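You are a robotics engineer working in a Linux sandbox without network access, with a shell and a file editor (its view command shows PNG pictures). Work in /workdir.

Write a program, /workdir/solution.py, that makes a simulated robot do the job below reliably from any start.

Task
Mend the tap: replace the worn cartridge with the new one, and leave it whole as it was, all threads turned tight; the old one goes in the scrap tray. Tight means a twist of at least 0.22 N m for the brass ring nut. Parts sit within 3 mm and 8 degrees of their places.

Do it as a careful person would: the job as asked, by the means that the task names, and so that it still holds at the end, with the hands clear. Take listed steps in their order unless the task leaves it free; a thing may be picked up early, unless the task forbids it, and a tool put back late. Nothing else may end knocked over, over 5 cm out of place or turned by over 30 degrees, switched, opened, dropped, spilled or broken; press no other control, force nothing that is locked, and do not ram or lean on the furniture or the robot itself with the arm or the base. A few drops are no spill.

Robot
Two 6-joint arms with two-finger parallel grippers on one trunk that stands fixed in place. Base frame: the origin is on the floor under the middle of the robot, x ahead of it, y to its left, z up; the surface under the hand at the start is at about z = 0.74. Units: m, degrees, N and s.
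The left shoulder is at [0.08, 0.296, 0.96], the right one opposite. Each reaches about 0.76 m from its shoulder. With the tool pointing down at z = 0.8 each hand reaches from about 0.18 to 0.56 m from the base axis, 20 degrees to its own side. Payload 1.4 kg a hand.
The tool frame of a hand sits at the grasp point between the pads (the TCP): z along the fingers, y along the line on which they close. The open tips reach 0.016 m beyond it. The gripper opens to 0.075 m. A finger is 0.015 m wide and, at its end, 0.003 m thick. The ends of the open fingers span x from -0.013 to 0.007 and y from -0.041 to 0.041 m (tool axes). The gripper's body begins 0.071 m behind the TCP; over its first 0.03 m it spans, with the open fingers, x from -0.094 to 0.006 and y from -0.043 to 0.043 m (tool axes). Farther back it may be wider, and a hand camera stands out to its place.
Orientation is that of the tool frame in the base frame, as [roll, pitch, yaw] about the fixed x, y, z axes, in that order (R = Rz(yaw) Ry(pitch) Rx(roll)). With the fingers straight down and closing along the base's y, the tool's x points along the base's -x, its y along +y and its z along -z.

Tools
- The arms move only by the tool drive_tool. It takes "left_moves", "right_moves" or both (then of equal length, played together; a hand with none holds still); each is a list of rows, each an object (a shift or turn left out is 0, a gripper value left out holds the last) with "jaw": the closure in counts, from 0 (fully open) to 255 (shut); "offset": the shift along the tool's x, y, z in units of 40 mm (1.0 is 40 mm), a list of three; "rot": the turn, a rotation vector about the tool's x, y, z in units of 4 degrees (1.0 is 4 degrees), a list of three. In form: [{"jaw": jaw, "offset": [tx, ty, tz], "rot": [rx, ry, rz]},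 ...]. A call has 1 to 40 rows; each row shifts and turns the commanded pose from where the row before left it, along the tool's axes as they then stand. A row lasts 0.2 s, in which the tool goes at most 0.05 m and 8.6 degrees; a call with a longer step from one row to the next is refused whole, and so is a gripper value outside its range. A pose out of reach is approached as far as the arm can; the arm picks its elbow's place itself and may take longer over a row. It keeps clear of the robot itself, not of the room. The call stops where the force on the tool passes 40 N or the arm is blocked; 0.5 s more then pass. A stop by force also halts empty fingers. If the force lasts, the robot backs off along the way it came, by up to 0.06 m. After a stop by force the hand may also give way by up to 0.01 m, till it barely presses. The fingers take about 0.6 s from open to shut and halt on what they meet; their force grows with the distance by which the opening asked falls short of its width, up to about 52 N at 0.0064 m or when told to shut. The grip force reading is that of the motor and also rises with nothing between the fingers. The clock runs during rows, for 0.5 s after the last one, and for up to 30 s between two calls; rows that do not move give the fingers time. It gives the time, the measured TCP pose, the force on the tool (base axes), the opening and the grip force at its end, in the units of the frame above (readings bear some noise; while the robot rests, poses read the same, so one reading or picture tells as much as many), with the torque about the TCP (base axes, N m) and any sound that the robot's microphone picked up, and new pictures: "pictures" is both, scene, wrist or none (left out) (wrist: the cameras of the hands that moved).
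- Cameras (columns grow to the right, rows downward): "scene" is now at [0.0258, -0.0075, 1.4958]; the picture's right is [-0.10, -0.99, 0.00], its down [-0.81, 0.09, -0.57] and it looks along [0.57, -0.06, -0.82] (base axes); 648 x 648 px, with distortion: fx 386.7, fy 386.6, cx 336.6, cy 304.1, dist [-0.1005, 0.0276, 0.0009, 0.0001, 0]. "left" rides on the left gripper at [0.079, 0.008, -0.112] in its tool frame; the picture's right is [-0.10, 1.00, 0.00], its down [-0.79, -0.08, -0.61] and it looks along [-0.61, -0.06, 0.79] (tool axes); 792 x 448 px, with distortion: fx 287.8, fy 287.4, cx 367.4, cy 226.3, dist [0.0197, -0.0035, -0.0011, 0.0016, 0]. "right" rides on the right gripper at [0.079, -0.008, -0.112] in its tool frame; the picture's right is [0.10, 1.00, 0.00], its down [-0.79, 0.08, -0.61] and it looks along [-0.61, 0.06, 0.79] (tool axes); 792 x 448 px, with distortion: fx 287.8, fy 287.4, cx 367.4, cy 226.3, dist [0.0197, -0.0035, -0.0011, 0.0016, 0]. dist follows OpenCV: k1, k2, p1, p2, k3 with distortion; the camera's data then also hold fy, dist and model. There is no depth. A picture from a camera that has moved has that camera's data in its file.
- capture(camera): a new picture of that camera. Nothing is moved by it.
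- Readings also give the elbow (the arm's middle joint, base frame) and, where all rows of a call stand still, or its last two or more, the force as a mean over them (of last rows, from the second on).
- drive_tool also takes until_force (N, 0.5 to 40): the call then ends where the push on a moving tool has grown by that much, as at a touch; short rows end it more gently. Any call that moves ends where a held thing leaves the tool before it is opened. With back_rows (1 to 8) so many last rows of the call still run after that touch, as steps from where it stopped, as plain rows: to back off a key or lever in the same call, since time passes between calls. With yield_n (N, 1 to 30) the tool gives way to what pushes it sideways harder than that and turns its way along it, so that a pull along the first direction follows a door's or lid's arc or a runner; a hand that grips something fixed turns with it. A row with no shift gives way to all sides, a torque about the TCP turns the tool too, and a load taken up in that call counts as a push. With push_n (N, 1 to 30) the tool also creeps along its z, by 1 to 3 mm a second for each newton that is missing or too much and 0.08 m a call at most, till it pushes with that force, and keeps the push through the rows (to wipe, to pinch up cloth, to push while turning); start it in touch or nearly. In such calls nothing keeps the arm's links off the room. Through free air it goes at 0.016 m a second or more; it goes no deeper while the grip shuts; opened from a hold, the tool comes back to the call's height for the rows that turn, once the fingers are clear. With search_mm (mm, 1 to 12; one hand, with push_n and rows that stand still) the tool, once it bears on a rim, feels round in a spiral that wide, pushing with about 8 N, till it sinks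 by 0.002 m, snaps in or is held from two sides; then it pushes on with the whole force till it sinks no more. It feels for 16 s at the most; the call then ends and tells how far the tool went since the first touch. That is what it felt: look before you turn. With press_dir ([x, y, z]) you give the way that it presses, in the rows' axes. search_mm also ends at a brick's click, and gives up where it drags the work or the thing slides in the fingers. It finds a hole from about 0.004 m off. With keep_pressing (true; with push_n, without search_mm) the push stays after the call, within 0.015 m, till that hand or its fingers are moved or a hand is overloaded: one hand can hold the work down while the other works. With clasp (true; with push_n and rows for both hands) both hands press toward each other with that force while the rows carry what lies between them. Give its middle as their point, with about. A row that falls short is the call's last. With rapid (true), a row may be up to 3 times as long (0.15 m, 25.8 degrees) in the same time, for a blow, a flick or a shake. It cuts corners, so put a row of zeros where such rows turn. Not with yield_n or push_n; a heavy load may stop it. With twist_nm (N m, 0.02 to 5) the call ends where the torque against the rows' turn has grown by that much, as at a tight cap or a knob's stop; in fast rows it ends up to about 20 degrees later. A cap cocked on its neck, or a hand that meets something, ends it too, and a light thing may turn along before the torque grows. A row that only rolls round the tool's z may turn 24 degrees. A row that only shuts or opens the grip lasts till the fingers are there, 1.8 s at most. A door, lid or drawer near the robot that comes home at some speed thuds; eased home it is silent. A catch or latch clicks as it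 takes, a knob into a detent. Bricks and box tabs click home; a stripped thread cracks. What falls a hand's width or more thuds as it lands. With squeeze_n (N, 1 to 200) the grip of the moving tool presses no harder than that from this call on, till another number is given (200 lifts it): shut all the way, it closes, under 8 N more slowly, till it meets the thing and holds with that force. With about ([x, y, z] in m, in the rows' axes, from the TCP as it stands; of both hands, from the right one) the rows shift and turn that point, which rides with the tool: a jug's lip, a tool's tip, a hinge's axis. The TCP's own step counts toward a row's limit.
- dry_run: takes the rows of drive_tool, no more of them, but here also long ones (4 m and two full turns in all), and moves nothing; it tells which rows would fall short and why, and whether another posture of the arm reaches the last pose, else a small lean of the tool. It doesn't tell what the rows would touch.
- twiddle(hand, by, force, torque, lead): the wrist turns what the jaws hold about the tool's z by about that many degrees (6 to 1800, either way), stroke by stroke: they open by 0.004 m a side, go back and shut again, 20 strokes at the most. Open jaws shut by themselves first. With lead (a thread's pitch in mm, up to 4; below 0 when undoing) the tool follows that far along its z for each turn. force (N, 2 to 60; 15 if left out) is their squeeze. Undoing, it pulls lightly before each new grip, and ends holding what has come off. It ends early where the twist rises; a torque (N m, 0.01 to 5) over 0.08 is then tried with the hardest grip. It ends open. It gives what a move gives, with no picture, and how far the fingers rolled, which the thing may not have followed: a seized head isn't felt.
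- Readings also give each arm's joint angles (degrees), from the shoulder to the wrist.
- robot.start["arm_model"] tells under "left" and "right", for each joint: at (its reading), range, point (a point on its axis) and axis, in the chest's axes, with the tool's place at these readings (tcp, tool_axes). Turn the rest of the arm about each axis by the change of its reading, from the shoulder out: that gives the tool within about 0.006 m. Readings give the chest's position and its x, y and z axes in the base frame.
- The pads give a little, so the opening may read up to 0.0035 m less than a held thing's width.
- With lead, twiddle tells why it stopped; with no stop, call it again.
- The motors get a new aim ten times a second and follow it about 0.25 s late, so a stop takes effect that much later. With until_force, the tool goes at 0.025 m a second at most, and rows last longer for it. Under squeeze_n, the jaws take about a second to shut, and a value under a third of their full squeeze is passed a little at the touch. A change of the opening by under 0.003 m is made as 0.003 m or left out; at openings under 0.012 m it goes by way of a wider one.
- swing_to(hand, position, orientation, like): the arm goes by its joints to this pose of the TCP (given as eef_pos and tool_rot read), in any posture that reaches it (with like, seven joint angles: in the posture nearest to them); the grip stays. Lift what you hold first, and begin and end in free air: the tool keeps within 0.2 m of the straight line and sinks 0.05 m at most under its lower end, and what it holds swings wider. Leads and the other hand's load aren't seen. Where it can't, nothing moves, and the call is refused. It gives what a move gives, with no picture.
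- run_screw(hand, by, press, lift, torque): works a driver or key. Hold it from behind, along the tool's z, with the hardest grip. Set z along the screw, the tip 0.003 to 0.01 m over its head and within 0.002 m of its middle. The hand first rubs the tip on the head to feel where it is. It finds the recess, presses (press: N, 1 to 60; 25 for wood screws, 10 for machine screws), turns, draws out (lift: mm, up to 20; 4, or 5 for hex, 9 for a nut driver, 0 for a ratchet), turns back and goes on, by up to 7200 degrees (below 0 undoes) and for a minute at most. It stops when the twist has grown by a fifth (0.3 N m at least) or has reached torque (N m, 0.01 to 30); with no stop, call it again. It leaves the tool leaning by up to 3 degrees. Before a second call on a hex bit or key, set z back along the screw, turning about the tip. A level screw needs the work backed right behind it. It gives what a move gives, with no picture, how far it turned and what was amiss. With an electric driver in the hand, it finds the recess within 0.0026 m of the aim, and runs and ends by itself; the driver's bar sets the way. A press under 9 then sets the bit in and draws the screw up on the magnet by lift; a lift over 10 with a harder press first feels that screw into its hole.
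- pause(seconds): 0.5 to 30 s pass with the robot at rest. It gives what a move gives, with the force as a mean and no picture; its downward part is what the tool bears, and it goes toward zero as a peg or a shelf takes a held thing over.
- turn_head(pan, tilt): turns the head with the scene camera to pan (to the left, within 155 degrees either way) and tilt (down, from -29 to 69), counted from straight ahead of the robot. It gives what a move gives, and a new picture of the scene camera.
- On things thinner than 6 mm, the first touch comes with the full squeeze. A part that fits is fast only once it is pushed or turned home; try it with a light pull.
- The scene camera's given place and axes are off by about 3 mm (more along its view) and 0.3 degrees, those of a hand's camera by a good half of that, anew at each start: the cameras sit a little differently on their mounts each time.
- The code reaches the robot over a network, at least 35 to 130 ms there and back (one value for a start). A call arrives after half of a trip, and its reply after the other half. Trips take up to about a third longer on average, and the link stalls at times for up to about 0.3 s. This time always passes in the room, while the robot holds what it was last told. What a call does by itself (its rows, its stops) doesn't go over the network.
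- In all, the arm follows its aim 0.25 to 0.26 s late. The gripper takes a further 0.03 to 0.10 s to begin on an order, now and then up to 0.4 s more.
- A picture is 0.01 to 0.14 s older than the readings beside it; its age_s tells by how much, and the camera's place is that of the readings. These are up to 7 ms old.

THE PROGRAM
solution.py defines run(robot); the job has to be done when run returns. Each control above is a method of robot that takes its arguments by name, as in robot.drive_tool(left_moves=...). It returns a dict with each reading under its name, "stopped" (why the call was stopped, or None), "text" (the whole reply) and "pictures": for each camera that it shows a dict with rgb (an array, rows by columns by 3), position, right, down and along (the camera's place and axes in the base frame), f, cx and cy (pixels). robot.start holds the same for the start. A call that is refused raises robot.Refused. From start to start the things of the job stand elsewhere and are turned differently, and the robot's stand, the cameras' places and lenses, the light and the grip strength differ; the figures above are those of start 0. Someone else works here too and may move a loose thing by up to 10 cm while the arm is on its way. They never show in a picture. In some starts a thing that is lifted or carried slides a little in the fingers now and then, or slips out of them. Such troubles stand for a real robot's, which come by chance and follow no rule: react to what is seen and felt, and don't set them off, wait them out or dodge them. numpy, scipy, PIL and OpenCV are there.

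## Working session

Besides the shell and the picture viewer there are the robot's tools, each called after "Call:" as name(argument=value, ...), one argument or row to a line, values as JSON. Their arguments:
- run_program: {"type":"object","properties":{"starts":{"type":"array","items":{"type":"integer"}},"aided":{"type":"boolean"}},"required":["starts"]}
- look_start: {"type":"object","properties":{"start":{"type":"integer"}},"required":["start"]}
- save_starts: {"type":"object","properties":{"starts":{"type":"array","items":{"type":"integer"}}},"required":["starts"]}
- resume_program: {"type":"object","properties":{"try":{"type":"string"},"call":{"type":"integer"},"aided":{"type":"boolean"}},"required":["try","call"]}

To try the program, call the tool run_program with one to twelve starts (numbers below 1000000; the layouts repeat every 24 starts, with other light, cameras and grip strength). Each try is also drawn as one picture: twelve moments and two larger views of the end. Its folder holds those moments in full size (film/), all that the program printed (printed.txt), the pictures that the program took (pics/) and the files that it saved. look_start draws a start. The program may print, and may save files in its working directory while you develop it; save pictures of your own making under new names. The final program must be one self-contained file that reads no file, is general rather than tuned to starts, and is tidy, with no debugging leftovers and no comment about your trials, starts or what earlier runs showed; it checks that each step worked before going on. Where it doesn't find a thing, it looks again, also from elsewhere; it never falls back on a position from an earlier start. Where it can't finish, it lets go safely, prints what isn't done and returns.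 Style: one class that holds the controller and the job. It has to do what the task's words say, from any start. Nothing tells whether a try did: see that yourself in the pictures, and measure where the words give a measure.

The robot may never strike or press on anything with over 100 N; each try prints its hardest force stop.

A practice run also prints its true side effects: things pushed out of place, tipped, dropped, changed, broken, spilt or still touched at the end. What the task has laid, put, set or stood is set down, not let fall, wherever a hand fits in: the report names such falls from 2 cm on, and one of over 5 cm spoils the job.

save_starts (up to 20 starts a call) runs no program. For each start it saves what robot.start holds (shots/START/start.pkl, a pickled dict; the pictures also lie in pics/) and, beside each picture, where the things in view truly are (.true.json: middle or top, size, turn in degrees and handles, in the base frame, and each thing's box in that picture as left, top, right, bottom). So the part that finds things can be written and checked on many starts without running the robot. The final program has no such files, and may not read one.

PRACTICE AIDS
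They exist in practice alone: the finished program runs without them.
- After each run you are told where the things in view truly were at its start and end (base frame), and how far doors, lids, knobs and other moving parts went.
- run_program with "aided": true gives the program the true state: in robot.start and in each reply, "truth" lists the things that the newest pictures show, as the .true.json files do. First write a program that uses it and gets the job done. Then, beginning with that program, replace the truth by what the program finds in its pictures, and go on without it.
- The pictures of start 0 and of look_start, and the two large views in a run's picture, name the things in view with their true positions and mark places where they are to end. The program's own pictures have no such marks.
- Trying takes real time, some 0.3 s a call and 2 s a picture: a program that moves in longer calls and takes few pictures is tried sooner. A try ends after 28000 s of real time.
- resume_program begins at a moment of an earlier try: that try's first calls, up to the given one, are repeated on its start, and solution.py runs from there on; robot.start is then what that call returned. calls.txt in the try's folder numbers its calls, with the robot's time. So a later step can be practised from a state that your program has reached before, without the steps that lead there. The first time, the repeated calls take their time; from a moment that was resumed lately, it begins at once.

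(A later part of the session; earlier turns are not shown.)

```bash
cd /workdir; cat src/a_geom.py src/d_control.py
```

```text
"""Mend a mixer tap: strip it, scrap the worn cartridge, fit the new one and rebuild it.

Lengths are metres and angles degrees, in the robot's base frame, unless a name says otherwise.
A pose is a position and a rotation matrix. A part's own frame sits in the middle of its foot,
with z up and x along its lever arm or key; the tap's frame has x along the spout.
"""
from types import SimpleNamespace as Record

import cv2
import numpy as np
from scipy import ndimage
from scipy.spatial.transform import Rotation

X, Y, Z = 0, 1, 2
UP = np.array([0.0, 0.0, 1.0])
MM = 1e-3
TABLE = 0.74


# ---------------------------------------------------------------- geometry

def spin(axis, degrees):
    """Rotation matrices about a coordinate axis."""
    angle = np.radians(degrees)
    i, j = (axis + 1) % 3, (axis + 2) % 3
    R = np.zeros(np.shape(angle) + (3, 3))
    R[..., axis, axis] = 1
    R[..., i, i] = R[..., j, j] = np.cos(angle)
    R[..., j, i] = np.sin(angle)
    R[..., i, j] = -np.sin(angle)
    return R


def apply(R, v):
    return (R @ np.asarray(v, float)[..., None])[..., 0]


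def to_vector(R):
    return np.degrees(Rotation.from_matrix(R).as_rotvec())


def to_matrix(vector):
    return Rotation.from_rotvec(np.radians(vector)).as_matrix()


def length(v):
    return np.linalg.norm(v, axis=-1)


def unit(v):
    return v / np.maximum(length(v), 1e-12)[..., None]


def wrap(degrees):
    return (degrees + 180) % 360 - 180


def bearing(v):
    return np.degrees(np.arctan2(v[..., Y], v[..., X]))


def pointing(heading, tilt=0.0):
    """Tool axes with the camera behind the heading and the fingers tilted forward along it."""
    return spin(Z, heading) @ spin(Y, 180 - np.asarray(tilt, float))


def tilt_of(R):
    return -np.degrees(np.arcsin(R[..., Z, X]))


def nudged(p, R, x):
    """A pose shifted by x[:3] and turned about its own origin by the rotation vector x[3:]."""
    return p + x[:3], to_matrix(x[3:]) @ R


def difference(p, R, p0, R0):
    return np.r_[p - p0, to_vector(R @ R0.T)]


# ---------------------------------------------------------------- the arms
# Joints: swing, shoulder, elbow bend, wrist pitch, wrist side, roll; alike for both arms.

LINKS = np.array([0.264, 0.2522, 0.074])
SHOULDER_OFFSET = 0.02
TCP_FROM_WRIST = np.array([0.044, 0.0, 0.1663])
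JOINT_LOW = np.array([-140.0, -85.0, 20.0, -70.0, -84.0, -116.0])
JOINT_HIGH = np.array([140.0, 114.0, 150.0, 97.0, 84.0, 116.0])
FRICTION = np.array([0.48, 0.85, 0.3, 0.38, 0.45, 0.4])     # how far a joint trails its aim
BACKLASH = np.array([0.18, 0, 0, 0, 0, 0])                  # how far a link trails its motor
STIFFNESS = np.array([75.0, 80.0, 80.0, 10.0, 10.0, 10.0])  # N m per radian


def forward(base, q):
    pitch = np.radians(np.cumsum(q[..., 1:4], axis=-1))
    out, up = SHOULDER_OFFSET + np.sin(pitch) @ LINKS, np.cos(pitch) @ LINKS
    swing = spin(Z, q[..., 0])
    R = swing @ spin(Y, q[..., 1:4].sum(-1)) @ spin(X, q[..., 4]) @ spin(Z, q[..., 5])
    return base + apply(swing, np.stack([out, 0 * out, up], -1)) + apply(R, TCP_FROM_WRIST), R


def inverse(base, p, R):
    """Joints for tool poses, elbow up; the elbow comes out straight where a pose is too far."""
    wrist = p - apply(R, TCP_FROM_WRIST) - base
    swing = bearing(wrist)
    M = spin(Z, -swing) @ R
    pitch = np.arctan2(M[..., 0, 2], M[..., 2, 2]) % (2 * np.pi)
    side = -np.arcsin(np.clip(M[..., 1, 2], -1, 1))
    roll = np.arctan2(M[..., 1, 0], M[..., 1, 1])
    upper, fore, last = LINKS
    out = length(wrist[..., :2]) - SHOULDER_OFFSET - last * np.sin(pitch)
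    up = wrist[..., Z] - last * np.cos(pitch)
    elbow = np.arccos(np.clip((out ** 2 + up ** 2 - upper ** 2 - fore ** 2) / (2 * upper * fore), -1, 1))
    shoulder = np.arctan2(out, up) - np.arctan2(fore * np.sin(elbow), upper + fore * np.cos(elbow))
    return np.degrees(np.stack([np.radians(swing), shoulder, elbow, pitch - shoulder - elbow, side, roll], -1))


def slack(q):
    """Degrees left to the nearest joint limit."""
    return np.minimum(q - JOINT_LOW, JOINT_HIGH - q).min(-1)


def rows_between(base, start, end):
    """As few rows of drive_tool as will lead from some joints to others."""
    for count in range(1, 200):
        p, R = forward(base, np.linspace(start, end, count + 1))
        back = R[:-1].transpose(0, 2, 1)
        shifts, turns = apply(back, np.diff(p, axis=0)), to_vector(back @ R[1:])
        if length(shifts).max() < 0.047 and length(turns).max() < 8.3:
            break
    return [{"offset": (shift / 0.04).tolist(), "rot": (turn / 4).tolist()} for shift, turn in zip(shifts, turns)]


# ---------------------------------------------------------------- the robot and its job
# What is estimated of each arm: joint offsets, their drifting part, a shift of the whole arm,
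# and the camera's error on its mount (shift, turn).
OFFSETS, DRIFT, SHIFT, MOUNT = slice(0, 6), slice(6, 12), slice(12, 15), slice(15, 21)
ERROR_SPREAD = np.r_[0.8, 0.8, 0.8, 4.5, 1.5, 3.5, 0.1, 0.15, 0.2, 0.3, 0.3, 0.3,
                     15 * MM, 10 * MM, 4 * MM, [1.5 * MM] * 3, [0.4] * 3]
HOME = np.array([95.0, 0.0, 85.0, 85.0, 0.0, 0.0])      # swung out to the arm's own side
HEADINGS = np.arange(-180, 180, 10.0)[:, None]          # grips are chosen on this grid
TILTS = np.arange(-15, 51, 5.0)
HOVER = 75 * MM                                         # above a grip: for looking and carrying
WORKSPACE = np.array([0.1, 0, TABLE]), 0.75             # middle and radius of what the hands reach
CELL = 5 * MM                                           # of the map of the table
IMPOSSIBLE = 10.0                                       # the cost of a grip that can't be made
OFFERS = [(0, 0, 0), (0, 0, 0), (1.5, 0, 4), (-1.5, 0, -4), (0, 2, 0), (0, -2, 0),
          (3, 0, 8), (-3, 0, -8)]                       # mm ahead, mm aside and twist of each try at a fit
PATIENCE = 10                                           # setbacks in one step before giving up
LIGHT_SQUEEZE, FULL_SQUEEZE = 5, 200                    # N; the light one lets a part swivel in the pads
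TIGHT = 0.45                                            # N m as read, which includes the wrist's friction


class TapMender:
    """Drives the two arms by what their cameras see, and mends the tap.

    A step that did not work raises RuntimeError and is tried again from the state it left.
    """

    def __init__(self, robot):
        self.robot = robot
        self.arms = [self.new_arm("left", 1), self.new_arm("right", -1)]
        self.main = None
        self.tap, self.tray = tap_model(), tray_model()
        self.lever, self.dome, self.nut = lever_model(), dome_model(), nut_model()
        self.worn = cartridge_model("worn cartridge", "brown", keyed=False)
        self.new = cartridge_model("new cartridge", "blue", keyed=True)
        self.parts = [self.lever, self.dome, self.nut, self.worn, self.new]
        self.platform = thing("robot's platform", [], 0, 0, [(0, 0, 120, 430, 0, 130)])
        self.platform.p = np.array([0.047, 0, TABLE])
        self.clutter = self.grid = self.bare = None
        self.spots = np.zeros((0, 3))
        self.nut_undone = 0.0
        self.key_missed = []
        self.shunned = 0

    # ------------------------------------------------------------ an arm's state

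    def new_arm(self, name, side):
        start = self.robot.start
        arm = Record(name=name, side=side, base=np.array(start["chest position"]) + [0.06, 0.3 * side, 0],
                     errors=np.zeros(len(ERROR_SPREAD)), doubt=np.diag(ERROR_SPREAD ** 2),
                     q=None, part=None, hold=None, taken=None, calibrated=False, heard="")
        self.read(arm, start)
        arm.aim = arm.motor
        p, R = forward(arm.base, arm.motor)
        place, axes = camera_of(start["pictures"][name])
        arm.mount = R.T @ (place - p), R.T @ axes
        return arm

    def read(self, arm, reply):
        R = Rotation.from_euler("xyz", reply[f"{arm.name}_tool_rot"], degrees=True).as_matrix()
        self.track(arm, np.array(reply[f"{arm.name}_eef_pos"]), R)
        arm.opening = reply[f"{arm.name}_width"]
        arm.wrench = np.r_[reply[f"{arm.name}_ft_force"], reply[f"{arm.name}_wrist_torque"]]
        arm.stopped = reply["stopped"]
        arm.heard += "".join(line for line in reply["text"].splitlines() if line.startswith("heard"))

    @staticmethod
    def track(arm, p, R):
        """Take in the pose that the motors read; what was learnt of the drift fades as they move."""
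        arm.motor = inverse(arm.base, p, R)
        before = arm.motor if arm.q is None else arm.q
        arm.q = np.clip(before, arm.motor - BACKLASH, arm.motor + BACKLASH)
        kept = np.ones(len(arm.errors))
        kept[DRIFT] = np.exp(-0.02 - length(arm.q - before) / 60)
        arm.errors = arm.errors * kept
        arm.doubt = arm.doubt * np.outer(kept, kept) + np.diag((1 - kept ** 2) * ERROR_SPREAD ** 2)

    @staticmethod
    def tool(arm, q=None, errors=None):
        """Where the tool truly is, as far as the arm's errors are known."""
        q = arm.q if q is None else q
        errors = arm.errors if errors is None else errors
        return forward(arm.base + errors[SHIFT], q + errors[OFFSETS] + errors[DRIFT])

    @staticmethod
    def joints(arm, p, R):
        return inverse(arm.base + arm.errors[SHIFT], p, R) - arm.errors[OFFSETS] - arm.errors[DRIFT]

    def reach(self, arm, p, R):
        """Joints for a pose; where it is out of reach, the tool leans outward as little as will do."""
        leans = np.arange(0, 40, 0.25)[:, None] * unit(np.cross(p - arm.base, UP))
        options = self.joints(arm, p, to_matrix(leans) @ R)
        return np.clip(options[np.argmax(np.minimum(slack(options), 0))], JOINT_LOW, JOINT_HIGH)

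    def camera(self, arm, errors=None):
        errors = arm.errors if errors is None else errors
        p, R = self.tool(arm, errors=errors)
        place, axes = nudged(*arm.mount, errors[MOUNT])
        return p + R @ place, R @ axes

    def held_pose(self, arm):
        p, R = self.tool(arm)
        return p + R @ arm.hold[0], R @ arm.hold[1]

    @staticmethod
    def jacobian(arm):
        """The tool's shift (m) and turn (rad) per radian of each joint."""
        p, R = forward(arm.base, arm.motor)
        columns = [difference(*forward(arm.base, arm.motor + 0.01 * e), p, R) / 0.01 for e in np.eye(6)]
        return np.transpose(columns) * np.repeat([np.degrees(1), 1], 3)[:, None]

    # ------------------------------------------------------------ moving

    def send(self, arm, aims, opening=None, rest=0, **options):
        """Set the fingers, if an opening is given, then lead the arm's aim through these joints."""
        rows = [] if opening is None else [{"jaw": int(round(255 * (1 - min(opening / OPEN, 1))))}]
        for aim in aims:
            rows += rows_between(arm.base, arm.aim, aim)
            arm.aim = aim
        rows += [{}] * rest
        for first in range(0, len(rows), 40):
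            reply = self.robot.drive_tool(**{f"{arm.name}_moves": rows[first:first + 40]}, **options)
            self.read(arm, reply)
            if arm.stopped:
                arm.aim = arm.motor
            if arm.stopped or "out of reach" in reply["text"]:
                break
        if arm.part and arm.opening < arm.part.width - 8 * MM:
            self.lose(arm)

    def follow(self, arm, path, free=True, load=0.0, **options):
        """Run through joint positions, one a row, aiming ahead of each by the joints' friction.

        After a move in free air the lead is known to equal the friction, which corrects the
        account that is kept of the aim.
        """
        start, lead, aims = arm.q, arm.aim - arm.q, []
        spring = self.spring(arm, load)
        if load:
            lead = np.clip(lead - spring, -FRICTION, FRICTION)
        for before, q in zip([start, *path], path):
            way = np.sign(q - before)
            grown = way * np.minimum(way * (lead + 4 * (q - before)), FRICTION)
            lead = np.where(way * lead < FRICTION, np.where(way == 0, lead, grown), lead)
            aims.append(q + lead + spring)
        self.send(arm, aims, **options)
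        if free and not arm.stopped:
            way = np.sign(arm.q - start)
            last = np.sign(path[-1] - [start, *path][len(path) // 2])
            sliding = (abs(arm.q - start) > 0.35) & (last == way) & (way * lead > 0.99 * FRICTION)
            lead = arm.aim - arm.q
            arm.aim = arm.q + np.clip(lead - 0.6 * sliding * (lead - way * FRICTION), -1.15 * FRICTION, 1.15 * FRICTION)

    @staticmethod
    def paced(arm, path, stride, turn):
        """A fine joint path resampled into rows of at most this length and turn, eased at both ends."""
        p, R = forward(arm.base, path)
        shifts, turns = np.diff(p, axis=0), to_vector(R[1:] @ R[:-1].transpose(0, 2, 1))
        cost = np.maximum(length(shifts) / stride, length(turns) / turn)
        run = np.r_[0, np.cumsum(cost + 1e-9)]
        u = np.linspace(0, 1, int(np.ceil(1.15 * run[-1])) + 1)[1:]
        at = run[-1] * (u - 0.15 * np.sin(2 * np.pi * u) / (2 * np.pi))
        return np.stack([np.interp(at, run, joint) for joint in path.T], -1)

    def glide(self, arm, p, R, stride=0.02, **options):
        """Move the tool along a straight line."""
        p0, R0 = self.tool(arm)
        step = difference(p, R, p0, R0)
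        count = int(max(length(step[:3]) / 0.01, length(step[3:]) / 4)) + 1
        path = [arm.q] + [self.reach(arm, *nudged(p0, R0, u * step)) for u in np.arange(1, count + 1) / count]
        self.follow(arm, self.paced(arm, np.array(path), stride, 6), **options)

    def settle(self, arm, p, R, tolerance=1 * MM, tries=5):
        """Bring the tool to a pose and creep up on it; tells whether it got there."""
        for _ in range(tries):
            error = difference(*self.tool(arm), *self.tool(arm, self.reach(arm, p, R)))
            if length(error * [1, 1, 0.5, 0, 0, 0]) < tolerance and length(error[3:]) < tolerance / MM:
                return True
            self.glide(arm, p, R)
        return False

    def route(self, arm, goal):
        """A joint path through free air, arching no higher than what is in the way calls for."""
        u = np.linspace(0, 1, 41)[:, None]
        direct = arm.q + (goal - arm.q) * (3 * u ** 2 - 2 * u ** 3)
        arches = np.array([0, 2, 4, 6, 8, 11, 15, 22, 30])
        paths = direct - arches[:, None, None] * np.sin(np.pi * u) * np.eye(6)[1]
        p, R = self.tool(arm, paths)
        room = self.clearance(self.hand_points(arm, arm.opening), p, R)
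        from_ends = np.minimum(*(room[0, end] + 0.2 * length(p[0] - p[0, end]) for end in (0, -1)))
        wanted = np.minimum(from_ends + 0.02 * np.sin(np.pi * u[:, 0]), 0.03 if arm.part else 0.045)
        return paths[np.argmin(np.maximum(wanted - room, 0).max(1) + 2e-4 * arches)]

    def travel(self, arm, goal, opening=None):
        """Go to joint positions; an arm that falls short of them sets out again from where it is."""
        for _ in range(3):
            self.follow(arm, self.paced(arm, self.route(arm, goal), 0.04, 7.8), opening=opening, rest=1)
            if arm.stopped:
                break
            if length(self.tool(arm)[0] - self.tool(arm, goal)[0]) < 0.04:
                return
        raise RuntimeError(f"the {arm.name} arm was held up on its way")

    def rise(self, arm, height):
        """Lift the tool straight up to a height above the table."""
        p, R = self.tool(arm)
        if p[Z] < TABLE + height:
            self.glide(arm, np.r_[p[:2], TABLE + height], R)

    def go_home(self, arm):
        home = HOME * [arm.side, 1, 1, 1, 1, 1]
        if length(arm.q - home) > 5:
            self.travel(arm, home)

    def spring(self, arm, newtons):
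        """By how much the joints' aim has to lead for the tool to bear down (or pull up) with a force.

        A pull is aimed straight up, so that the hand doesn't jump sideways as the part comes free.
        """
        J = self.jacobian(arm)[:3]
        force = np.linalg.solve(J / STIFFNESS @ J.T, UP) if newtons < 0 else UP
        return -np.degrees(J.T @ force / STIFFNESS) * newtons / force[Z]

    def push(self, arm, newtons):
        aim = np.clip(arm.motor + self.spring(arm, newtons), JOINT_LOW - 1, JOINT_HIGH + 1)
        self.send(arm, np.linspace(arm.aim, aim, 3)[1:], rest=1)

    def relax(self, arm):
        self.send(arm, [arm.q + np.clip(arm.aim - arm.q, -FRICTION / 2, FRICTION / 2)])

    def sink(self, arm, p, R, step=3 * MM):
        """Lower the tool in steps to a pose beneath it; tells whether it got there unhindered."""
        stalls = 0
        while stalls < 3:
            height = self.tool(arm)[0][Z]
            if height < p[Z] + 1 * MM:
                return True
            self.follow(arm, [self.reach(arm, np.r_[p[:2], height - step], R)], free=False)
            stalled = height - self.tool(arm)[0][Z] < 0.3 * step
            stalls = stalls + 1 + (arm.wrench[Z] > 5.5) if stalled else 0
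        return False

    # ------------------------------------------------------------ room to move in

    def things(self):
        return [item for item in (self.tap, self.tray, self.platform, *self.parts)
                if item.p is not None and item.where != "hand"]

    def distance(self, points, spare=None):
        """How far points are from the nearest thing, counting the room beneath it as taken.

        Things that stand at the spared place don't count.
        """
        room = np.full(points.shape[:-1], 1.0)
        if self.clutter:
            x, y, z = np.moveaxis(points - self.clutter.corner, -1, 0)
            cell = tuple(np.clip(np.rint([x / CELL, y / CELL]), 0, len(self.clutter.top) - 1).astype(int))
            room = np.maximum(self.clutter.aside[cell] - CELL, z - self.clutter.top[cell])
        for item in self.things():
            x, y, z = np.moveaxis((points - item.p) @ spin(Z, item.yaw), -1, 0)
            if item is self.tap:
                along = np.clip(x, *SPOUT[[0, -1], X])
                over = np.maximum(z - np.interp(along, SPOUT[:-1, X], SPOUT[:-1, Z]), 0)
                room = np.minimum(room, np.sqrt((x - along) ** 2 + y ** 2 + over ** 2) - SPOUT_RADIUS)
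            if spare is None or length((item.p - spare)[:2]) > 0.01:
                for x0, y0, half_length, half_width, radius, top in item.bulk:
                    aside = np.hypot(np.maximum(abs(x - x0) - half_length, 0), np.maximum(abs(y - y0) - half_width, 0))
                    room = np.minimum(room, np.maximum(aside - radius, z - top))
        return room

    def clearance(self, points, p, R, spare=None):
        """For each tool pose, how near these points of the hand come to a thing or the table."""
        world = np.asarray(p)[..., None, :] + points @ np.swapaxes(R, -1, -2)
        return np.minimum(self.distance(world, spare), world[..., Z] - TABLE + 0.015).min(-1)

    @staticmethod
    def hand_points(arm, opening):
        """Points that outline the hand, the gap between its fingers and what it holds."""
        points = [*hand_solids(opening), WRIST, block((0,), np.linspace(-0.5, 0.5, 5) * opening, (-0.03,))]
        if arm.part:
            points += [arm.hold[0] + box @ arm.hold[1].T for box in boxes(arm.part)]
        return np.concatenate(points)

    @staticmethod
    def gape(part):
        """The opening with which the fingers come to a part and leave it."""
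        return min(part.width + 24 * MM, OPEN)

    def pose_costs(self, arm, opening, p, R, spare, lift=0.03):
        """How awkward each of these tool poses is with the fingers so far open, and lifting from there."""
        low, high = self.joints(arm, p, R), self.joints(arm, p + lift * UP, R)
        margin = np.minimum(slack(low), slack(high))
        bend = np.minimum(low, high)[..., 2]
        room = self.clearance(self.hand_points(arm, opening), p, R, spare)
        return (0.02 * abs(tilt_of(R) - 5) + 0.002 * abs(low[..., 5]) + 0.03 * np.maximum(30 - bend, 0)
                + 0.1 * np.maximum(6 - margin, 0) + 100 * np.maximum(0.02 - room, 0)
                + IMPOSSIBLE * ((margin < 0) | (room < 3 * MM)))

    def grip_costs(self, arm, part, foot, lift=0.03, spare=None):
        """The cost of holding a part at a place, for every heading and tilt."""
        R = pointing(HEADINGS, TILTS)
        spare = foot if spare is None else spare
        return self.pose_costs(arm, self.gape(part), grip_place(part, foot, R), R, spare, lift)

    def pick_costs(self, arm, part):
        """The same for a part where it is."""
        askew = abs(wrap(2 * (HEADINGS - part.yaw))) / 2
        return self.grip_costs(arm, part, part.p) + IMPOSSIBLE * (askew > part.askew)

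    @staticmethod
    def cheapest(costs):
        i, j = np.unravel_index(np.argmin(costs), costs.shape)
        return HEADINGS[i, 0], TILTS[j]
```

```bash
cd /workdir; sed -n 1,380p src/f_job.py
```

```text
    # ------------------------------------------------------------ picking and placing

    def seat(self, part):
        """Where a part's foot is on the tap, and the bearing of its lever arm or key there."""
        return self.tap.p + part.seat * UP, self.tap.yaw + (0 if part is self.lever else KEY_SLOT)

    def note_seated(self, part):
        part.p, part.yaw = self.seat(part)
        part.where = "tap"

    def tool_for(self, arm, foot, R):
        """The tool pose that gives the held part this pose."""
        axes = R @ arm.hold[1].T
        return foot - axes @ arm.hold[0], axes

    def grasp(self, arm, part):
        """Shut the fingers on a part at its noted pose, and check that they hold it."""
        self.send(arm, [], opening=0, rest=1, squeeze_n=FULL_SQUEEZE)
        if abs(arm.opening - part.width) > 3.5 * MM:
            self.send(arm, [], opening=self.gape(part))
            if part.where == "tap" and self.height_over_seat(part, 0.4) == np.inf:
                part.where = "lost"
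            raise RuntimeError(f"the fingers missed the {part.name}")
        p, R = self.tool(arm)
        arm.hold = arm.taken = R.T @ (part.p - p) * [1, 0, 1], R.T @ spin(Z, part.yaw)
        arm.part = part
        if part.where == "table":
            part.where, self.key_missed = "hand", []

    def release(self, arm, where):
        """Open the fingers, and note the part as being on the tap, on the table or lost."""
        part = arm.part
        self.relax(arm)
        part.p, R = self.held_pose(arm)
        part.yaw, part.where, arm.part = bearing(R[:, X]), where, None
        self.send(arm, [], opening=self.gape(part))
        if where == "tap":
            self.note_seated(part)
        else:
            part.p[Z] = TABLE

    def lose(self, arm):
        part, arm.part = arm.part, None
        if part.where == "hand":
            part.p, part.where = np.r_[self.tool(arm)[0][:2], TABLE], "lost"
        raise RuntimeError(f"the {part.name} slipped out of the fingers")

    def find(self, arm, item):
        """Find a thing again: from where the hand is, from other sides, or wherever the head sees its like.

        Tells whether the hand could stay where it was.
        """
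        def seen(arm, near, radius):
            view = self.snap(arm)
            if arm.part:
                self.sight_held(arm, view)
            if length(self.tool(arm)[0] - self.tap.p) < 0.22:
                self.sight_tap(arm, view)
            return self.sight_thing(view, item, near, radius, arm)

        def sought(arm, near):
            self.use(arm)
            tried.append(near)
            turns = (0, 60, -60, 100, -100)
            return any(self.go_to_see(arm, near, 0.3, turn) and seen(arm, near, 0.22) for turn in turns)

        tried = []
        if (in_view := seen(arm, item.p, 0.13)) or sought(arm, item.p):
            return in_view
        for view in self.scene_views():
            for place in self.strays(view, item):
                if length(tried - place).min() > 0.06:
                    found = sought(min(self.arms, key=lambda arm: length(place - arm.base)), place)
                    self.withdraw()
                    if found:
                        return False
        item.where = "lost"
        raise RuntimeError(f"the {item.name} is nowhere to be seen")

    def pick(self, arm, part, onward):
        """Take a part from the table; onward() gives the cost of each grip for what is to follow.

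        Tells whether it was taken, which it isn't if, seen from near by, no grip suits.
        """
        def grip(height=0.0):
            return grip_place(part, part.p + height * UP, R)

        hovered, lying, alike = None, part.lying, 0
        for _ in range(6):
            costs = self.pick_costs(arm, part) + onward()
            heading, tilt = self.cheapest(costs + self.shunned - 0.4 * alike)
            alike = np.exp(-(wrap(HEADINGS - heading) / 25) ** 2 - ((TILTS - tilt) / 12) ** 2)
            R = pointing(heading, tilt)
            if costs.min() > IMPOSSIBLE:
                return False
            if hovered and length(grip() - hovered[0]) < 0.025 and length(to_vector(R @ hovered[1].T)) < 30:
                break
            hovered = grip(), R
            self.travel(arm, self.reach(arm, grip(HOVER), R), self.gape(part))
            in_view = self.find(arm, part)
            if part.lying is not lying:
                raise RuntimeError(f"the {part.name} is another way up than it seemed")
        else:
            return False
        self.shunned += 0.3 * alike
        if not in_view:
            self.travel(arm, self.reach(arm, grip(HOVER), R))
        self.settle(arm, grip(part.bulk[:, -1].max() - part.grip + 0.017), R, 2.5 * MM)
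        expected = part.p
        seen = self.sight_thing(self.snap(arm), part, part.p, 0, arm)
        if length(part.p - expected) > 0.01 or not (seen or self.distance(expected + 0.07 * UP, expected) < 0.04):
            self.rise(arm, grip(HOVER)[Z] - TABLE)
            raise RuntimeError(f"the {part.name} is no longer where it was")
        self.settle(arm, grip(), R, 1.5 * MM)
        self.sight_thing(self.snap(arm), part, part.p, 0, arm)
        self.settle(arm, grip(), R)
        self.grasp(arm, part)
        self.shunned = 0
        self.draw_away(arm)
        self.rise(arm, grip(HOVER)[Z] - TABLE)
        if self.tool(arm)[0][Z] < grip(HOVER / 2)[Z]:
            self.release(arm, "lost")
            raise RuntimeError(f"the {part.name} can't be lifted")
        self.sight_held(arm, self.snap(arm))
        return True

    def draw_away(self, arm):
        """Where the held part stands close to something or under the spout, shift it aside before it is lifted."""
        p, R = self.tool(arm)
        shifts = np.concatenate([[(0, 0, 4)], *(drum(radius, 4)[::4] for radius in (10, 20, 30))]) * MM
        room = self.clearance(self.hand_points(arm, arm.opening), p + shifts, R)
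        if room[0] < 6 * MM:
            self.glide(arm, p + shifts[np.argmax(np.minimum(room, 0.015) - 0.3 * length(shifts))], R)

    def hold_costs(self, arm, foot, spare=None):
        """The cost of standing the held part at a place, for every heading; and the part's yaws there."""
        yaws = HEADINGS[:, 0] + 90 - bearing(arm.hold[1][Y])
        p, R = self.tool_for(arm, foot, spin(Z, yaws))
        return self.pose_costs(arm, self.gape(arm.part), p, R, foot if spare is None else spare), yaws

    def set_down(self, arm, foot, yaw):
        """Lower the held part until what is beneath bears it, let go and lift the hand."""
        p, R = self.tool_for(arm, foot, spin(Z, yaw))
        self.settle(arm, p + 12 * MM * UP, R, 2 * MM, tries=3)
        if self.sink(arm, p - 20 * MM * UP, R):
            raise RuntimeError(f"nothing bears the {arm.part.name}")
        self.release(arm, "table")
        self.rise(arm, p[Z] - TABLE + HOVER)

    def is_bare(self, arm, spot):
        view = self.snap(arm)
        self.sight_held(arm, view)
        pixels = project(view, table_grid(spot, 0.04, 4 * MM))
        return sample(tone(view, "not table"), pixels).mean() < 0.06

    def come_over_spot(self, arm, taker, ways):
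        """Carry the held part over a free spot that suits the arm which will take it from there.

        ways(spot) gives the costs of the ways to set it down there, and the tool's pose over the spot for each.
        Returns the spot and the number of the way.
        """
        for _ in range(5):
            spots = self.spots[self.distance(self.spots) > 0.06]
            reach = {a.name: length((spots - a.base)[:, :2]) for a in self.arms}
            effort = (abs(reach[arm.name] - 0.36) + abs(reach[taker.name] - 0.36)
                      + 3 * np.maximum(0.10 - self.distance(spots), 0))
            if taker is arm:
                effort += 0.7 * length(spots - self.tap.p) + 0.5 * np.maximum(0.6 - np.max(list(reach.values()), 0), 0)
            handiest = np.argsort(effort)[:90:6]
            spot = spots[min(handiest, key=lambda index: ways(spots[index])[0].min() + 5 * effort[index])]
            costs, p, R = ways(spot)
            way = costs.argmin()
            self.travel(arm, self.reach(arm, p[way], R[way]))
            if self.is_bare(arm, spot):
                return spot, way
            self.spots = self.spots[length(self.spots - spot) > 0.05]
        raise RuntimeError(f"there is no free spot for the {arm.part.name}")

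    def park(self, arm, taker, facing=None):
        """Stand the held part on a free spot; facing is the bearing of its x from the taker's line of reach."""
        def ways(spot):
            costs, yaws = self.hold_costs(arm, spot)
            if facing is not None:
                costs = costs + 0.03 * np.maximum(abs(wrap(yaws - bearing(spot - taker.base) - facing)) - 20, 0)
            return costs, *self.tool_for(arm, spot + HOVER * UP, spin(Z, yaws))

        spot, way = self.come_over_spot(arm, taker, ways)
        self.set_down(arm, spot, self.hold_costs(arm, spot)[1][way])

    def use(self, arm):
        """Get the other arm out of the way, and let this one learn its errors if it hasn't yet."""
        for other in self.arms:
            if other is not arm:
                self.go_home(other)
        if not arm.calibrated:
            self.calibrate(arm, 2)

    def fetch(self, part, takers, onward, facing=None):
        """Have one of these arms hold a part with a grip that suits onward(arm).

        Where none can, the part is first moved to a handier spot, by whichever arm gets at it.
        """
        def best(arm):
            return (self.pick_costs(arm, part) + onward(arm)).min()

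        for _ in range(5):
            taker = min(takers, key=best)
            if best(taker) < IMPOSSIBLE:
                self.use(taker)
                if self.pick(taker, part, lambda: onward(taker)):
                    return taker
                continue
            taker = min(takers, key=lambda arm: onward(arm).min())
            mover = min(self.arms, key=lambda arm: self.pick_costs(arm, part).min() + 2 * (arm is not taker))
            self.use(mover)
            if self.pick(mover, part, lambda: self.turning_costs(part, facing)):
                self.park(mover, taker, facing)
        if min(self.pick_costs(arm, part).min() for arm in self.arms) > IMPOSSIBLE:
            self.shove(part)
        raise RuntimeError(f"no grip suits the {part.name}")

    def shove(self, part):
        """Push a part that no grip gets at towards open table, with the fingertips from the side."""
        def tips_at(shift, R):
            return part.p + shift + 10 * MM * UP - R @ FINGERTIPS, R

        def costs(arm, shift, spare):
            return self.pose_costs(arm, 15 * MM, *tips_at(shift, pointing(HEADINGS, TILTS)), spare)

        arm = min(self.arms, key=lambda arm: costs(arm, 0, part.p).min())
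        ways = drum(1, 0)[::3]
        starts, ends, goals = -42 * MM * ways, (37 * MM - part.radius) * ways, part.p + 45 * MM * ways
        room = np.minimum(self.distance(np.linspace(part.p, goals, 7), part.p), 0.06).mean(0)
        effort = length(goals[:, None] - self.spots).min(1) + abs(length((goals - arm.base)[:, :2]) - 0.36)
        awkward = np.array([np.max([costs(arm, start, None), costs(arm, 0, part.p), costs(arm, end, part.p)], axis=0)
                            for start, end in zip(starts, ends)])
        best = np.argmin(awkward.min((1, 2)) + 50 * effort - 100 * room)
        if awkward[best].min() > IMPOSSIBLE:
            return
        R = pointing(*self.cheapest(awkward[best]))
        self.use(arm)
        self.travel(arm, self.reach(arm, *tips_at(starts[best] + HOVER * UP, R)), 15 * MM)
        for height in (40 * MM, 0):
            self.sight_thing(self.snap(arm), part, part.p, 0, arm)
            self.settle(arm, *tips_at(starts[best] + height * UP, R), 2 * MM, tries=3)
        self.glide(arm, *tips_at(ends[best], R), stride=0.006)
        self.glide(arm, *tips_at(0, R))
        self.rise(arm, part.bulk[0, -1] + HOVER)
        part.p, part.where = goals[best], "lost"

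    @staticmethod
    def turning_costs(part, facing):
        """What each grip costs for standing a part down again with its key facing a given way."""
        if facing is None:
            return 0
        roll = abs(wrap(HEADINGS - part.yaw + facing))
        return 0.02 * np.maximum(roll - 70, 0) + 1.0 * (abs(np.sin(np.radians(HEADINGS - part.yaw))) > 0.8)

    # ------------------------------------------------------------ work on the tap

    def tap_costs(self, part):
        """What each grip costs for taking a part off the tap or putting it on, as it will point there."""
        foot, yaw = self.seat(part)
        costs = self.grip_costs(self.main, part, foot, lift=part.clear - part.seat)
        costs += IMPOSSIBLE * (TILTS > 35)
        turn = np.radians(HEADINGS - yaw)
        if part is self.lever:
            return costs + IMPOSSIBLE * ((abs(np.sin(turn)) > 0.6) | (np.cos(turn) < 0)) + abs(np.sin(turn))
        if part is self.new:
            return costs + IMPOSSIBLE * (np.cos(turn) > -0.7) + abs(np.sin(turn))
        if part is self.nut:
            ahead = abs(wrap(HEADINGS[:, 0] - bearing(foot - self.main.base))) < 90
            return costs + self.grip_costs(self.main, part, foot, lift=6 * MM)[ahead].max(0)
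        return costs

    def onward_to_tap(self, part):
        """The same costs, counted by the grip on the part as it stands on the table."""
        costs = self.tap_costs(part)
        if not part.period:
            return costs.min(0)
        return np.roll(costs, round(wrap(part.yaw - self.seat(part)[1]) / 10), axis=0)

    def go_over_tap(self, p, R, opening=None):
        """Travel to a pose from which the tap is worked on, and look."""
        arm = self.main
        self.use(arm)
        self.travel(arm, self.reach(arm, p, R), opening)
        self.look(arm)

    def servo(self, p, R, tolerance=1 * MM):
        """Bring the open hand to a pose at the tap, checking by the plate."""
        for _ in range(3):
            self.settle(self.main, p, R, tolerance)
            if self.look(self.main) and length(self.tool(self.main)[0] - p) < 1.5 * tolerance:
                return
        if length(self.tool(self.main)[0] - p) > 5 * MM:
            raise RuntimeError("the hand can't be brought to the tap")

    def pull_off(self, part, extra_costs=0):
        """Take hold of a push-fitted part and pull, harder and harder, till it comes off."""
        arm = self.main
        R = pointing(*self.cheapest(self.tap_costs(part) + extra_costs))
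        p = grip_place(part, part.p, R)
        self.go_over_tap(self.tap.p + OVER_TAP * UP, R, self.gape(part))
        self.servo(p, R)
        self.grasp(arm, part)
        self.look(arm)
        for newtons in (8, 12, 15, 18, 21, 24, 27, 31, 35, 39):
            self.push(arm, -newtons)
            if self.tool(arm)[0][Z] > p[Z] + 12 * MM:
                return self.lift_clear(p, R)
        self.release(arm, "tap")
        raise RuntimeError(f"the {part.name} doesn't come off")

    def lift_clear(self, p, R):
        """Lift the held part, now free, off the tap; p and R are the tool's pose at the seat."""
        arm = self.main
        arm.part.where = "hand"
        self.relax(arm)
        self.glide(arm, p + (arm.part.clear - arm.part.seat + 8 * MM) * UP, R, stride=0.012)
        self.look(arm)

    def nut_foot(self):
        return self.tap.p + (self.nut.seat + THREAD_PITCH * self.nut_undone / 360) * UP

    def nut_pose(self, heading, tilt):
        R = pointing(heading, tilt)
        return grip_place(self.nut, self.nut_foot(), R), R

    def wind(self, start, end, tilt, turn=7.8, **options):
        """Turn the hand about the tap's axis from one heading to another."""
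        arm = self.main
        path = [arm.q] + [self.reach(arm, *self.nut_pose(heading, tilt)) for heading in np.linspace(start, end, 30)[1:]]
        self.follow(arm, self.paced(arm, np.array(path), 0.01, turn), free=not arm.part, **options)

    def heading(self, arm):
        """The hand's heading, counted within half a turn of the arm's swing."""
        return arm.q[0] + wrap(bearing(self.tool(arm)[1][:, Y]) - 90 - arm.q[0])

    def stroke_ends(self):
        swing = bearing(self.tap.p - self.main.base)
        return swing - 95, swing + 95

    def grip_nut(self, heading):
        """Take hold of the nut on its thread with the hand at this heading; returns the hand's tilt."""
        arm, nut = self.main, self.nut
        tilt = self.cheapest(self.tap_costs(nut))[1]
        p, R = self.nut_pose(heading, tilt)
        if length(self.tool(arm)[0] - p) > 0.015:
            self.go_over_tap(self.tap.p + OVER_TAP * UP, R, OPEN)
            self.settle(arm, p, R, 2 * MM)
        else:
            self.wind(self.heading(arm), heading, tilt)
        self.look(arm)
        self.settle(arm, p, R, 1.5 * MM, tries=3)
        nut.p = self.nut_foot()
        self.grasp(arm, nut)
        return tilt

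    def nut_lifts(self):
        """Pull lightly at the held nut and, if it is free of its thread, lift it off."""
        arm = self.main
        p, R = self.tool(arm)
        for newtons in (7, 12):
            self.push(arm, -newtons)
            if self.tool(arm)[0][Z] > p[Z] + 4 * MM:
                self.nut_undone = THREAD_LENGTH
                self.lift_clear(p, R)
                return True
        return False

    def unscrew(self):
        """Undo the ring nut stroke by stroke, till a light pull lifts it."""
        arm = self.main
        low, high = self.stroke_ends()
        for _ in range(12):
            self.wind(low, high, self.grip_nut(low))
            self.nut_undone = min(self.nut_undone + self.heading(arm) - low, THREAD_LENGTH)
            if self.nut_undone > THREAD_LENGTH / 2 and self.nut_lifts():
```

```bash
cd /workdir; sed -n 380,720p src/f_job.py
```

```text
            if self.nut_undone > THREAD_LENGTH / 2 and self.nut_lifts():
                return
            self.release(arm, "tap")
        raise RuntimeError("the ring nut doesn't come off")

    def align(self, foot, R):
        """Bring the held part to a pose over the tap, by pictures of it and the plate together."""
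        arm = self.main
        seen = []
        for _ in range(4):
            self.settle(arm, *self.tool_for(arm, foot, R), 0.7 * MM, tries=4)
            seen.append(self.look(arm))
            error = difference(*self.held_pose(arm), foot, R)
            if seen[-1] and length(error[:3] * [1, 1, 0.3]) < 0.9 * MM:
                break
        if not any(seen):
            raise RuntimeError(f"the {arm.part.name} can't be seen in the fingers")
        if length(error[:2]) > 7 * MM or length(error[3:5]) > 4:
            raise RuntimeError(f"this grip doesn't bring the {arm.part.name} over the tap")

    def wiggle(self, place, R):
        """Bear lightly on the held part, twist it to and fro, and lead it round a place in a spiral."""
        arm = self.main
        foot = np.r_[place[:2], self.held_pose(arm)[0][Z]]
        u = np.linspace(0, 1, 25)[1:]
        feet = foot + apply(spin(Z, 900 * u), np.outer(np.sin(np.pi * u), [2.5 * MM, 0, 0]))
        turns = spin(Z, (6 if arm.part.period else 10) * np.sin(6 * np.pi * u)) @ R
        self.follow(arm, [self.reach(arm, *self.tool_for(arm, *pose)) for pose in zip(feet, turns)], free=False, load=4)

    def offer(self, part):
        """Lower the held part onto the tap till it is engaged, feeling round if it stalls.

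        Returns the tool's pose for the part on its seat.
        """
        arm = self.main
        foot, yaw = self.seat(part)
        if not part.period:
            costs, yaws = self.hold_costs(arm, foot + (part.clear - part.seat - 0.03) * UP)
            aside = abs(wrap(HEADINGS[:, 0] - self.stroke_ends()[1])) if part is self.nut else 0
            yaw = yaws[np.argmin(costs + 0.02 * aside)]
        self.go_over_tap(*self.tool_for(arm, self.tap.p + (part.clear + 0.015) * UP, spin(Z, yaw)))
        self.settle(arm, *self.tool_for(arm, self.tap.p + part.clear * UP, spin(Z, yaw)), 2 * MM)
        for ahead, aside, twist in OFFERS:
            place = self.tap.p + spin(Z, self.heading(arm)) @ [ahead * MM, aside * MM, 0]
            R = spin(Z, yaw + twist)
            self.align(place + (part.rim + 5 * MM) * UP, R)
            for wiggles in range(3):
                if wiggles:
                    self.wiggle(place, R)
                if self.sink(arm, *self.tool_for(arm, place + part.engaged * UP, R)):
                    return self.tool_for(arm, place + part.seat * UP, R)
            self.relax(arm)
        self.lift_clear(*self.tool_for(arm, foot, spin(Z, yaw)))
        raise RuntimeError(f"the {part.name} doesn't go on")

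    def press(self):
        """Bear down harder and harder, till something snaps home."""
        arm = self.main
        for newtons in (10, 15, 19, 23, 27):
            if "snap" not in arm.heard:
                self.push(arm, newtons)

    def is_home(self, part):
        """The dome and the lever snap home; the cartridge, which doesn't, is judged by its height."""
        return "snap" in self.main.heard if part is not self.new else abs(self.height_over_seat(part)) < 4.5 * MM

    def push_on(self, part):
        """Fit the held part and press it down with the fingers that hold it."""
        arm = self.main
        arm.heard = ""
        p, R = self.offer(part)
        part.where = "tap"
        self.sink(arm, p, R)
        self.press()
        self.release(arm, "tap")

    def press_on_top(self, part):
        """Press a part that sits on the tap home with the fingertips."""
        arm = self.main
        R = pointing(*self.cheapest(self.tap_costs(part)))
        p = self.seat(part)[0] + part.crown * UP - R @ FINGERTIPS
        self.rise(arm, OVER_TAP)
        self.go_over_tap(self.tap.p + OVER_TAP * UP, R, part.hole)
        self.servo(p + 15 * MM * UP, R)
        self.sink(arm, p - 5 * MM * UP, R)
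        self.press()
        if "snap" not in arm.heard:
            self.send(arm, [], rest=15, push_n=30)
        self.relax(arm)
        self.rise(arm, OVER_TAP)
        self.send(arm, [], opening=self.gape(part))

    def tighten(self):
        """Turn the held nut on by small steps; tells whether it got tight."""
        arm = self.main
        for _ in range(12):
            self.send(arm, [arm.aim + [0, 0, 0, 0, 0, 1.2]], rest=2)
            if arm.wrench[5] > TIGHT:
                return True
        return False

    def turn_down(self, tilt):
        """Give the held nut one stroke down its thread; tells whether it got tight."""
        arm = self.main
        start = self.heading(arm)
        self.wind(start, self.stroke_ends()[0], tilt, 7.8 if self.nut_undone > 350 else 4.5, twist_nm=0.25)
        self.nut_undone = max(self.nut_undone - (start - self.heading(arm)), 0)
        return (arm.stopped or arm.wrench[5] > 0.2) and self.tighten()

    def start_nut(self):
        """Set the held ring nut on its thread and turn it till it has caught."""
        arm, nut = self.main, self.nut
        for _ in range(3):
            self.nut_undone = THREAD_LENGTH
            p, R = self.offer(nut)
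            self.wiggle(self.tap.p, R @ arm.hold[1])
            self.sink(arm, p - 5 * MM * UP, R)
            nut.where = "tap"
            self.turn_down(tilt_of(R))
            if not self.nut_lifts():
                return self.release(arm, "tap")
        raise RuntimeError("the ring nut doesn't catch its thread")

    def screw_down(self):
        """Turn the ring nut down its thread till it is tight; tells whether it then sits on its seat."""
        for _ in range(14):
            tilt = self.grip_nut(self.stroke_ends()[1])
            tight = self.turn_down(tilt)
            self.release(self.main, "tap")
            if tight:
                return self.nut_undone < 0.4 * THREAD_LENGTH and abs(self.height_over_seat(self.nut)) < 3 * MM
        return False

    # ------------------------------------------------------------ the job

    def take_off(self, part):
        if part.where == "tap" and part is self.nut:
            self.unscrew()
        elif part.where == "tap":
            self.pull_off(part)
        if part.where == "hand" and part is not self.worn:
            self.park(self.main, self.main)

    def scrap(self, part):
        """Stand a part in the tray, passing it to the other arm by way of the table if need be."""
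        def spots():
            return self.tray.p + block((0, -0.022, 0.022), (0,), (self.tray.floor,)) @ spin(Z, self.tray.yaw).T

        def onward(arm):
            return np.min([self.grip_costs(arm, part, spot, spare=self.tray.p) for spot in spots()], axis=(0, 1))

        looked = False
        for _ in range(8):
            if part.where == "table" and covers(self.tray, part.p):
                return
            arm = next((arm for arm in self.arms if arm.part is part), None) or self.fetch(part, self.arms, onward)
            costs, yaws = map(np.array, zip(*(self.hold_costs(arm, spot, self.tray.p) for spot in spots())))
            best = np.unravel_index(np.argmin(costs + [[0], [0.3], [0.3]]), costs.shape)
            spot, yaw = spots()[best[0]], yaws[best]
            if costs[best] > IMPOSSIBLE:
                self.park(arm, min(self.arms, key=lambda arm: onward(arm).min()))
                looked = False
            elif looked and length((self.held_pose(arm)[0] - spot)[:2]) < 0.03:
                self.set_down(arm, spot, yaw)
                self.find(arm, self.tray)
                self.find(arm, part)
                looked = False
            else:
                self.travel(arm, self.reach(arm, *self.tool_for(arm, spot + HOVER * UP, spin(Z, yaw))))
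                self.find(arm, self.tray)
                looked = True
        raise RuntimeError("the hand doesn't get over the tray")

    def put_on(self, part):
        """Fit a part and make sure that it is home; one that isn't comes off again."""
        if part.where == "table":
            facing = {self.new.name: 180, self.lever.name: 0}.get(part.name)
            self.fetch(part, [self.main], lambda arm: self.onward_to_tap(part), facing)
        if part.where == "hand" and part is self.nut:
            self.start_nut()
        elif part.where == "hand":
            self.push_on(part)
        if part is self.nut:
            home = self.screw_down()
        elif not (home := self.is_home(part)):
            self.press_on_top(part)
            home = self.is_home(part)
        if not home:
            self.take_off(part)
            raise RuntimeError(f"the {part.name} didn't go home")
        self.rise(self.main, OVER_TAP)

    def let_go(self):
        """Empty the hands, safely, and lift them clear of the things."""
        for arm in self.arms:
            if arm.part and arm.part.where == "tap":
                self.release(arm, "tap")
            if not arm.part:
                self.send(arm, [], opening=max(arm.opening, 58 * MM))
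            self.rise(arm, OVER_TAP)
            if arm.part:
                self.park(arm, arm)

    def retrieve_all(self):
        for item in (self.tray, *self.parts):
            if item.where == "lost" or item.lying and item is not self.worn:
                self.retrieve(item)

    def recover(self):
        self.let_go()
        self.retrieve_all()

    def retrieve(self, item):
        """Find a lost thing, take it off the tap if it has fallen onto it, and stand it up if need be."""
        item.once_lost = True
        if item is not self.tray and not item.lying and length((item.p - self.tap.p)[:2]) < 0.06 and self.unperch(item):
            return self.park(self.main, self.main)
        self.find(min(self.arms, key=lambda arm: length(self.tool(arm)[0] - item.p)), item)
        item.where = "table"
        if item.lying and item is not self.worn:
            self.stand_up(item)

    def unperch(self, part):
        """Look for a fallen part on top of the tap and, if it is there, lift it off.

        A cocked dome is held so that it can swivel upright when it is set down.
        """
        self.go_over_tap(self.tap.p + OVER_TAP * UP, pointing(*self.cheapest(self.tap_costs(part))), OPEN)
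        height = self.height_over_seat(part, 0.4)
        if height < np.inf:
            self.note_seated(part)
            part.p[Z] += height
            self.pull_off(part)
        elif part is self.dome and self.sight_cocked(part):
            self.pull_off(part, 3 * abs(np.sin(np.radians(HEADINGS - part.yaw))))
            self.send(self.main, [], rest=3, squeeze_n=LIGHT_SQUEEZE)
        return self.main.part is part

    def stand_up(self, part):
        """Take a lying part, and set it down so nearly upright that it tips onto its foot."""
        def onward(arm):
            askew = 0 * HEADINGS if remedy.turn is None else abs(wrap(HEADINGS - part.yaw - remedy.turn))
            return IMPOSSIBLE * ((TILTS < remedy.least_tilt) | (askew > 10))

        def poses(spot):
            """The tool's poses through the moves, for every heading."""
            ahead, up, tilt, lean = np.transpose([np.add(remedy.moves[0], (0, 35, 0, 0)), *remedy.moves])
            R = spin(Z, HEADINGS) @ spin(X, lean) @ pointing(0, taken_at + tilt)
            return spot + apply(spin(Z, HEADINGS), np.c_[ahead, 0 * up, up] * MM) - R @ PAD, R

        def ways(spot):
            p, R = poses(spot)
            empty = Record(**{**vars(arm), "part": None})
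            return self.pose_costs(empty, self.gape(part), p, R, None).max(1), p[:, 0], R[:, 0]

        remedy = part.lying
        arm = self.fetch(part, self.arms, onward, facing=remedy.turn)
        taken_at = tilt_of(self.tool(arm)[1])
        spot, way = self.come_over_spot(arm, self.main, ways)
        p, R = (moves[way] for moves in poses(spot))
        self.settle(arm, p[1], R[1], 2 * MM, tries=3)
        if remedy.regrip:
            self.regrip(arm, p[2], R[2])
            p, R = p[2:], R[2:]
            self.settle(arm, p[1], R[1], 2 * MM, tries=3)
        self.send(arm, [], rest=3, squeeze_n=LIGHT_SQUEEZE)
        for pose in zip(p[2:], R[2:]):
            self.glide(arm, *pose, stride=0.008, free=False)
        self.sink(arm, p[-1] - 15 * MM * UP, R[-1])
        self.release(arm, "lost")
        self.glide(arm, p[-1] - R[-1] @ (40 * MM * UP), R[-1])
        self.rise(arm, OVER_TAP)
        vars(part).update(part.stances[0], p=spot)
        self.find(arm, part)
        part.where = "table"
        if part.lying:
            raise RuntimeError(f"the {part.name} didn't stand up")

    def regrip(self, arm, p, R):
        """Lay the held part down, swing the hand about it to this pose, and take it up again.

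        The fingers open only a little, so that a round part can't roll away.
        """
        part = arm.part
        place, axes = self.tool(arm)
        self.sink(arm, place - 25 * MM * UP, axes)
        self.relax(arm)
        arm.part, part.where, part.p = None, "lost", np.r_[p[:2], TABLE]
        self.send(arm, [], opening=part.width + 10 * MM)
        self.settle(arm, p, R, 2 * MM, tries=3)
        arm.part, part.where = part, "hand"
        self.send(arm, [], opening=0, rest=1)
        self.rise(arm, p[Z] - TABLE + 25 * MM)

    def steps(self):
        """The job as a list of (name, method, arguments)."""
        outer = [self.lever, self.dome, self.nut]
        return [("finding the things", self.survey),
                ("measuring the arm's errors", self.get_ready),
                *((f"taking the {part.name} off", self.take_off, part) for part in (*outer, self.worn)),
                ("scrapping the worn cartridge", self.scrap, self.worn),
                *((f"fitting the {part.name}", self.put_on, part) for part in (self.new, *reversed(outer))),
                ("getting the hands clear", self.withdraw)]

    def get_ready(self):
        if not self.calibrate(self.main, 3):
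            raise RuntimeError("the tap doesn't show in the hand's camera")
        self.retrieve_all()

    def withdraw(self):
        for arm in self.arms:
            self.go_home(arm)

    def attempt(self, name, method, *arguments, remedy=None):
        """Do one step, again after each setback and its remedy; tells whether it got done."""
        for setbacks in range(PATIENCE):
            try:
                if setbacks and remedy:
                    remedy()
                method(*arguments)
                return True
            except (RuntimeError, ValueError, self.robot.Refused) as error:
                print(f"Setback while {name}: {error}")
        return False

    def mend(self):
        """Do the steps in their order; where one can't be done, let go and tell what is left."""
        steps = self.steps()
        while steps and self.attempt(*steps[0], remedy=self.recover):
            steps.pop(0)
        if steps:
            self.attempt("letting go", self.let_go)
            self.attempt("getting the hands clear", self.withdraw)
            print("Not done: " + "; ".join(step[0] for step in steps[:-1] or steps))
        else:
            print("The tap is mended.")


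def run(robot):
    TapMender(robot).mend()
```

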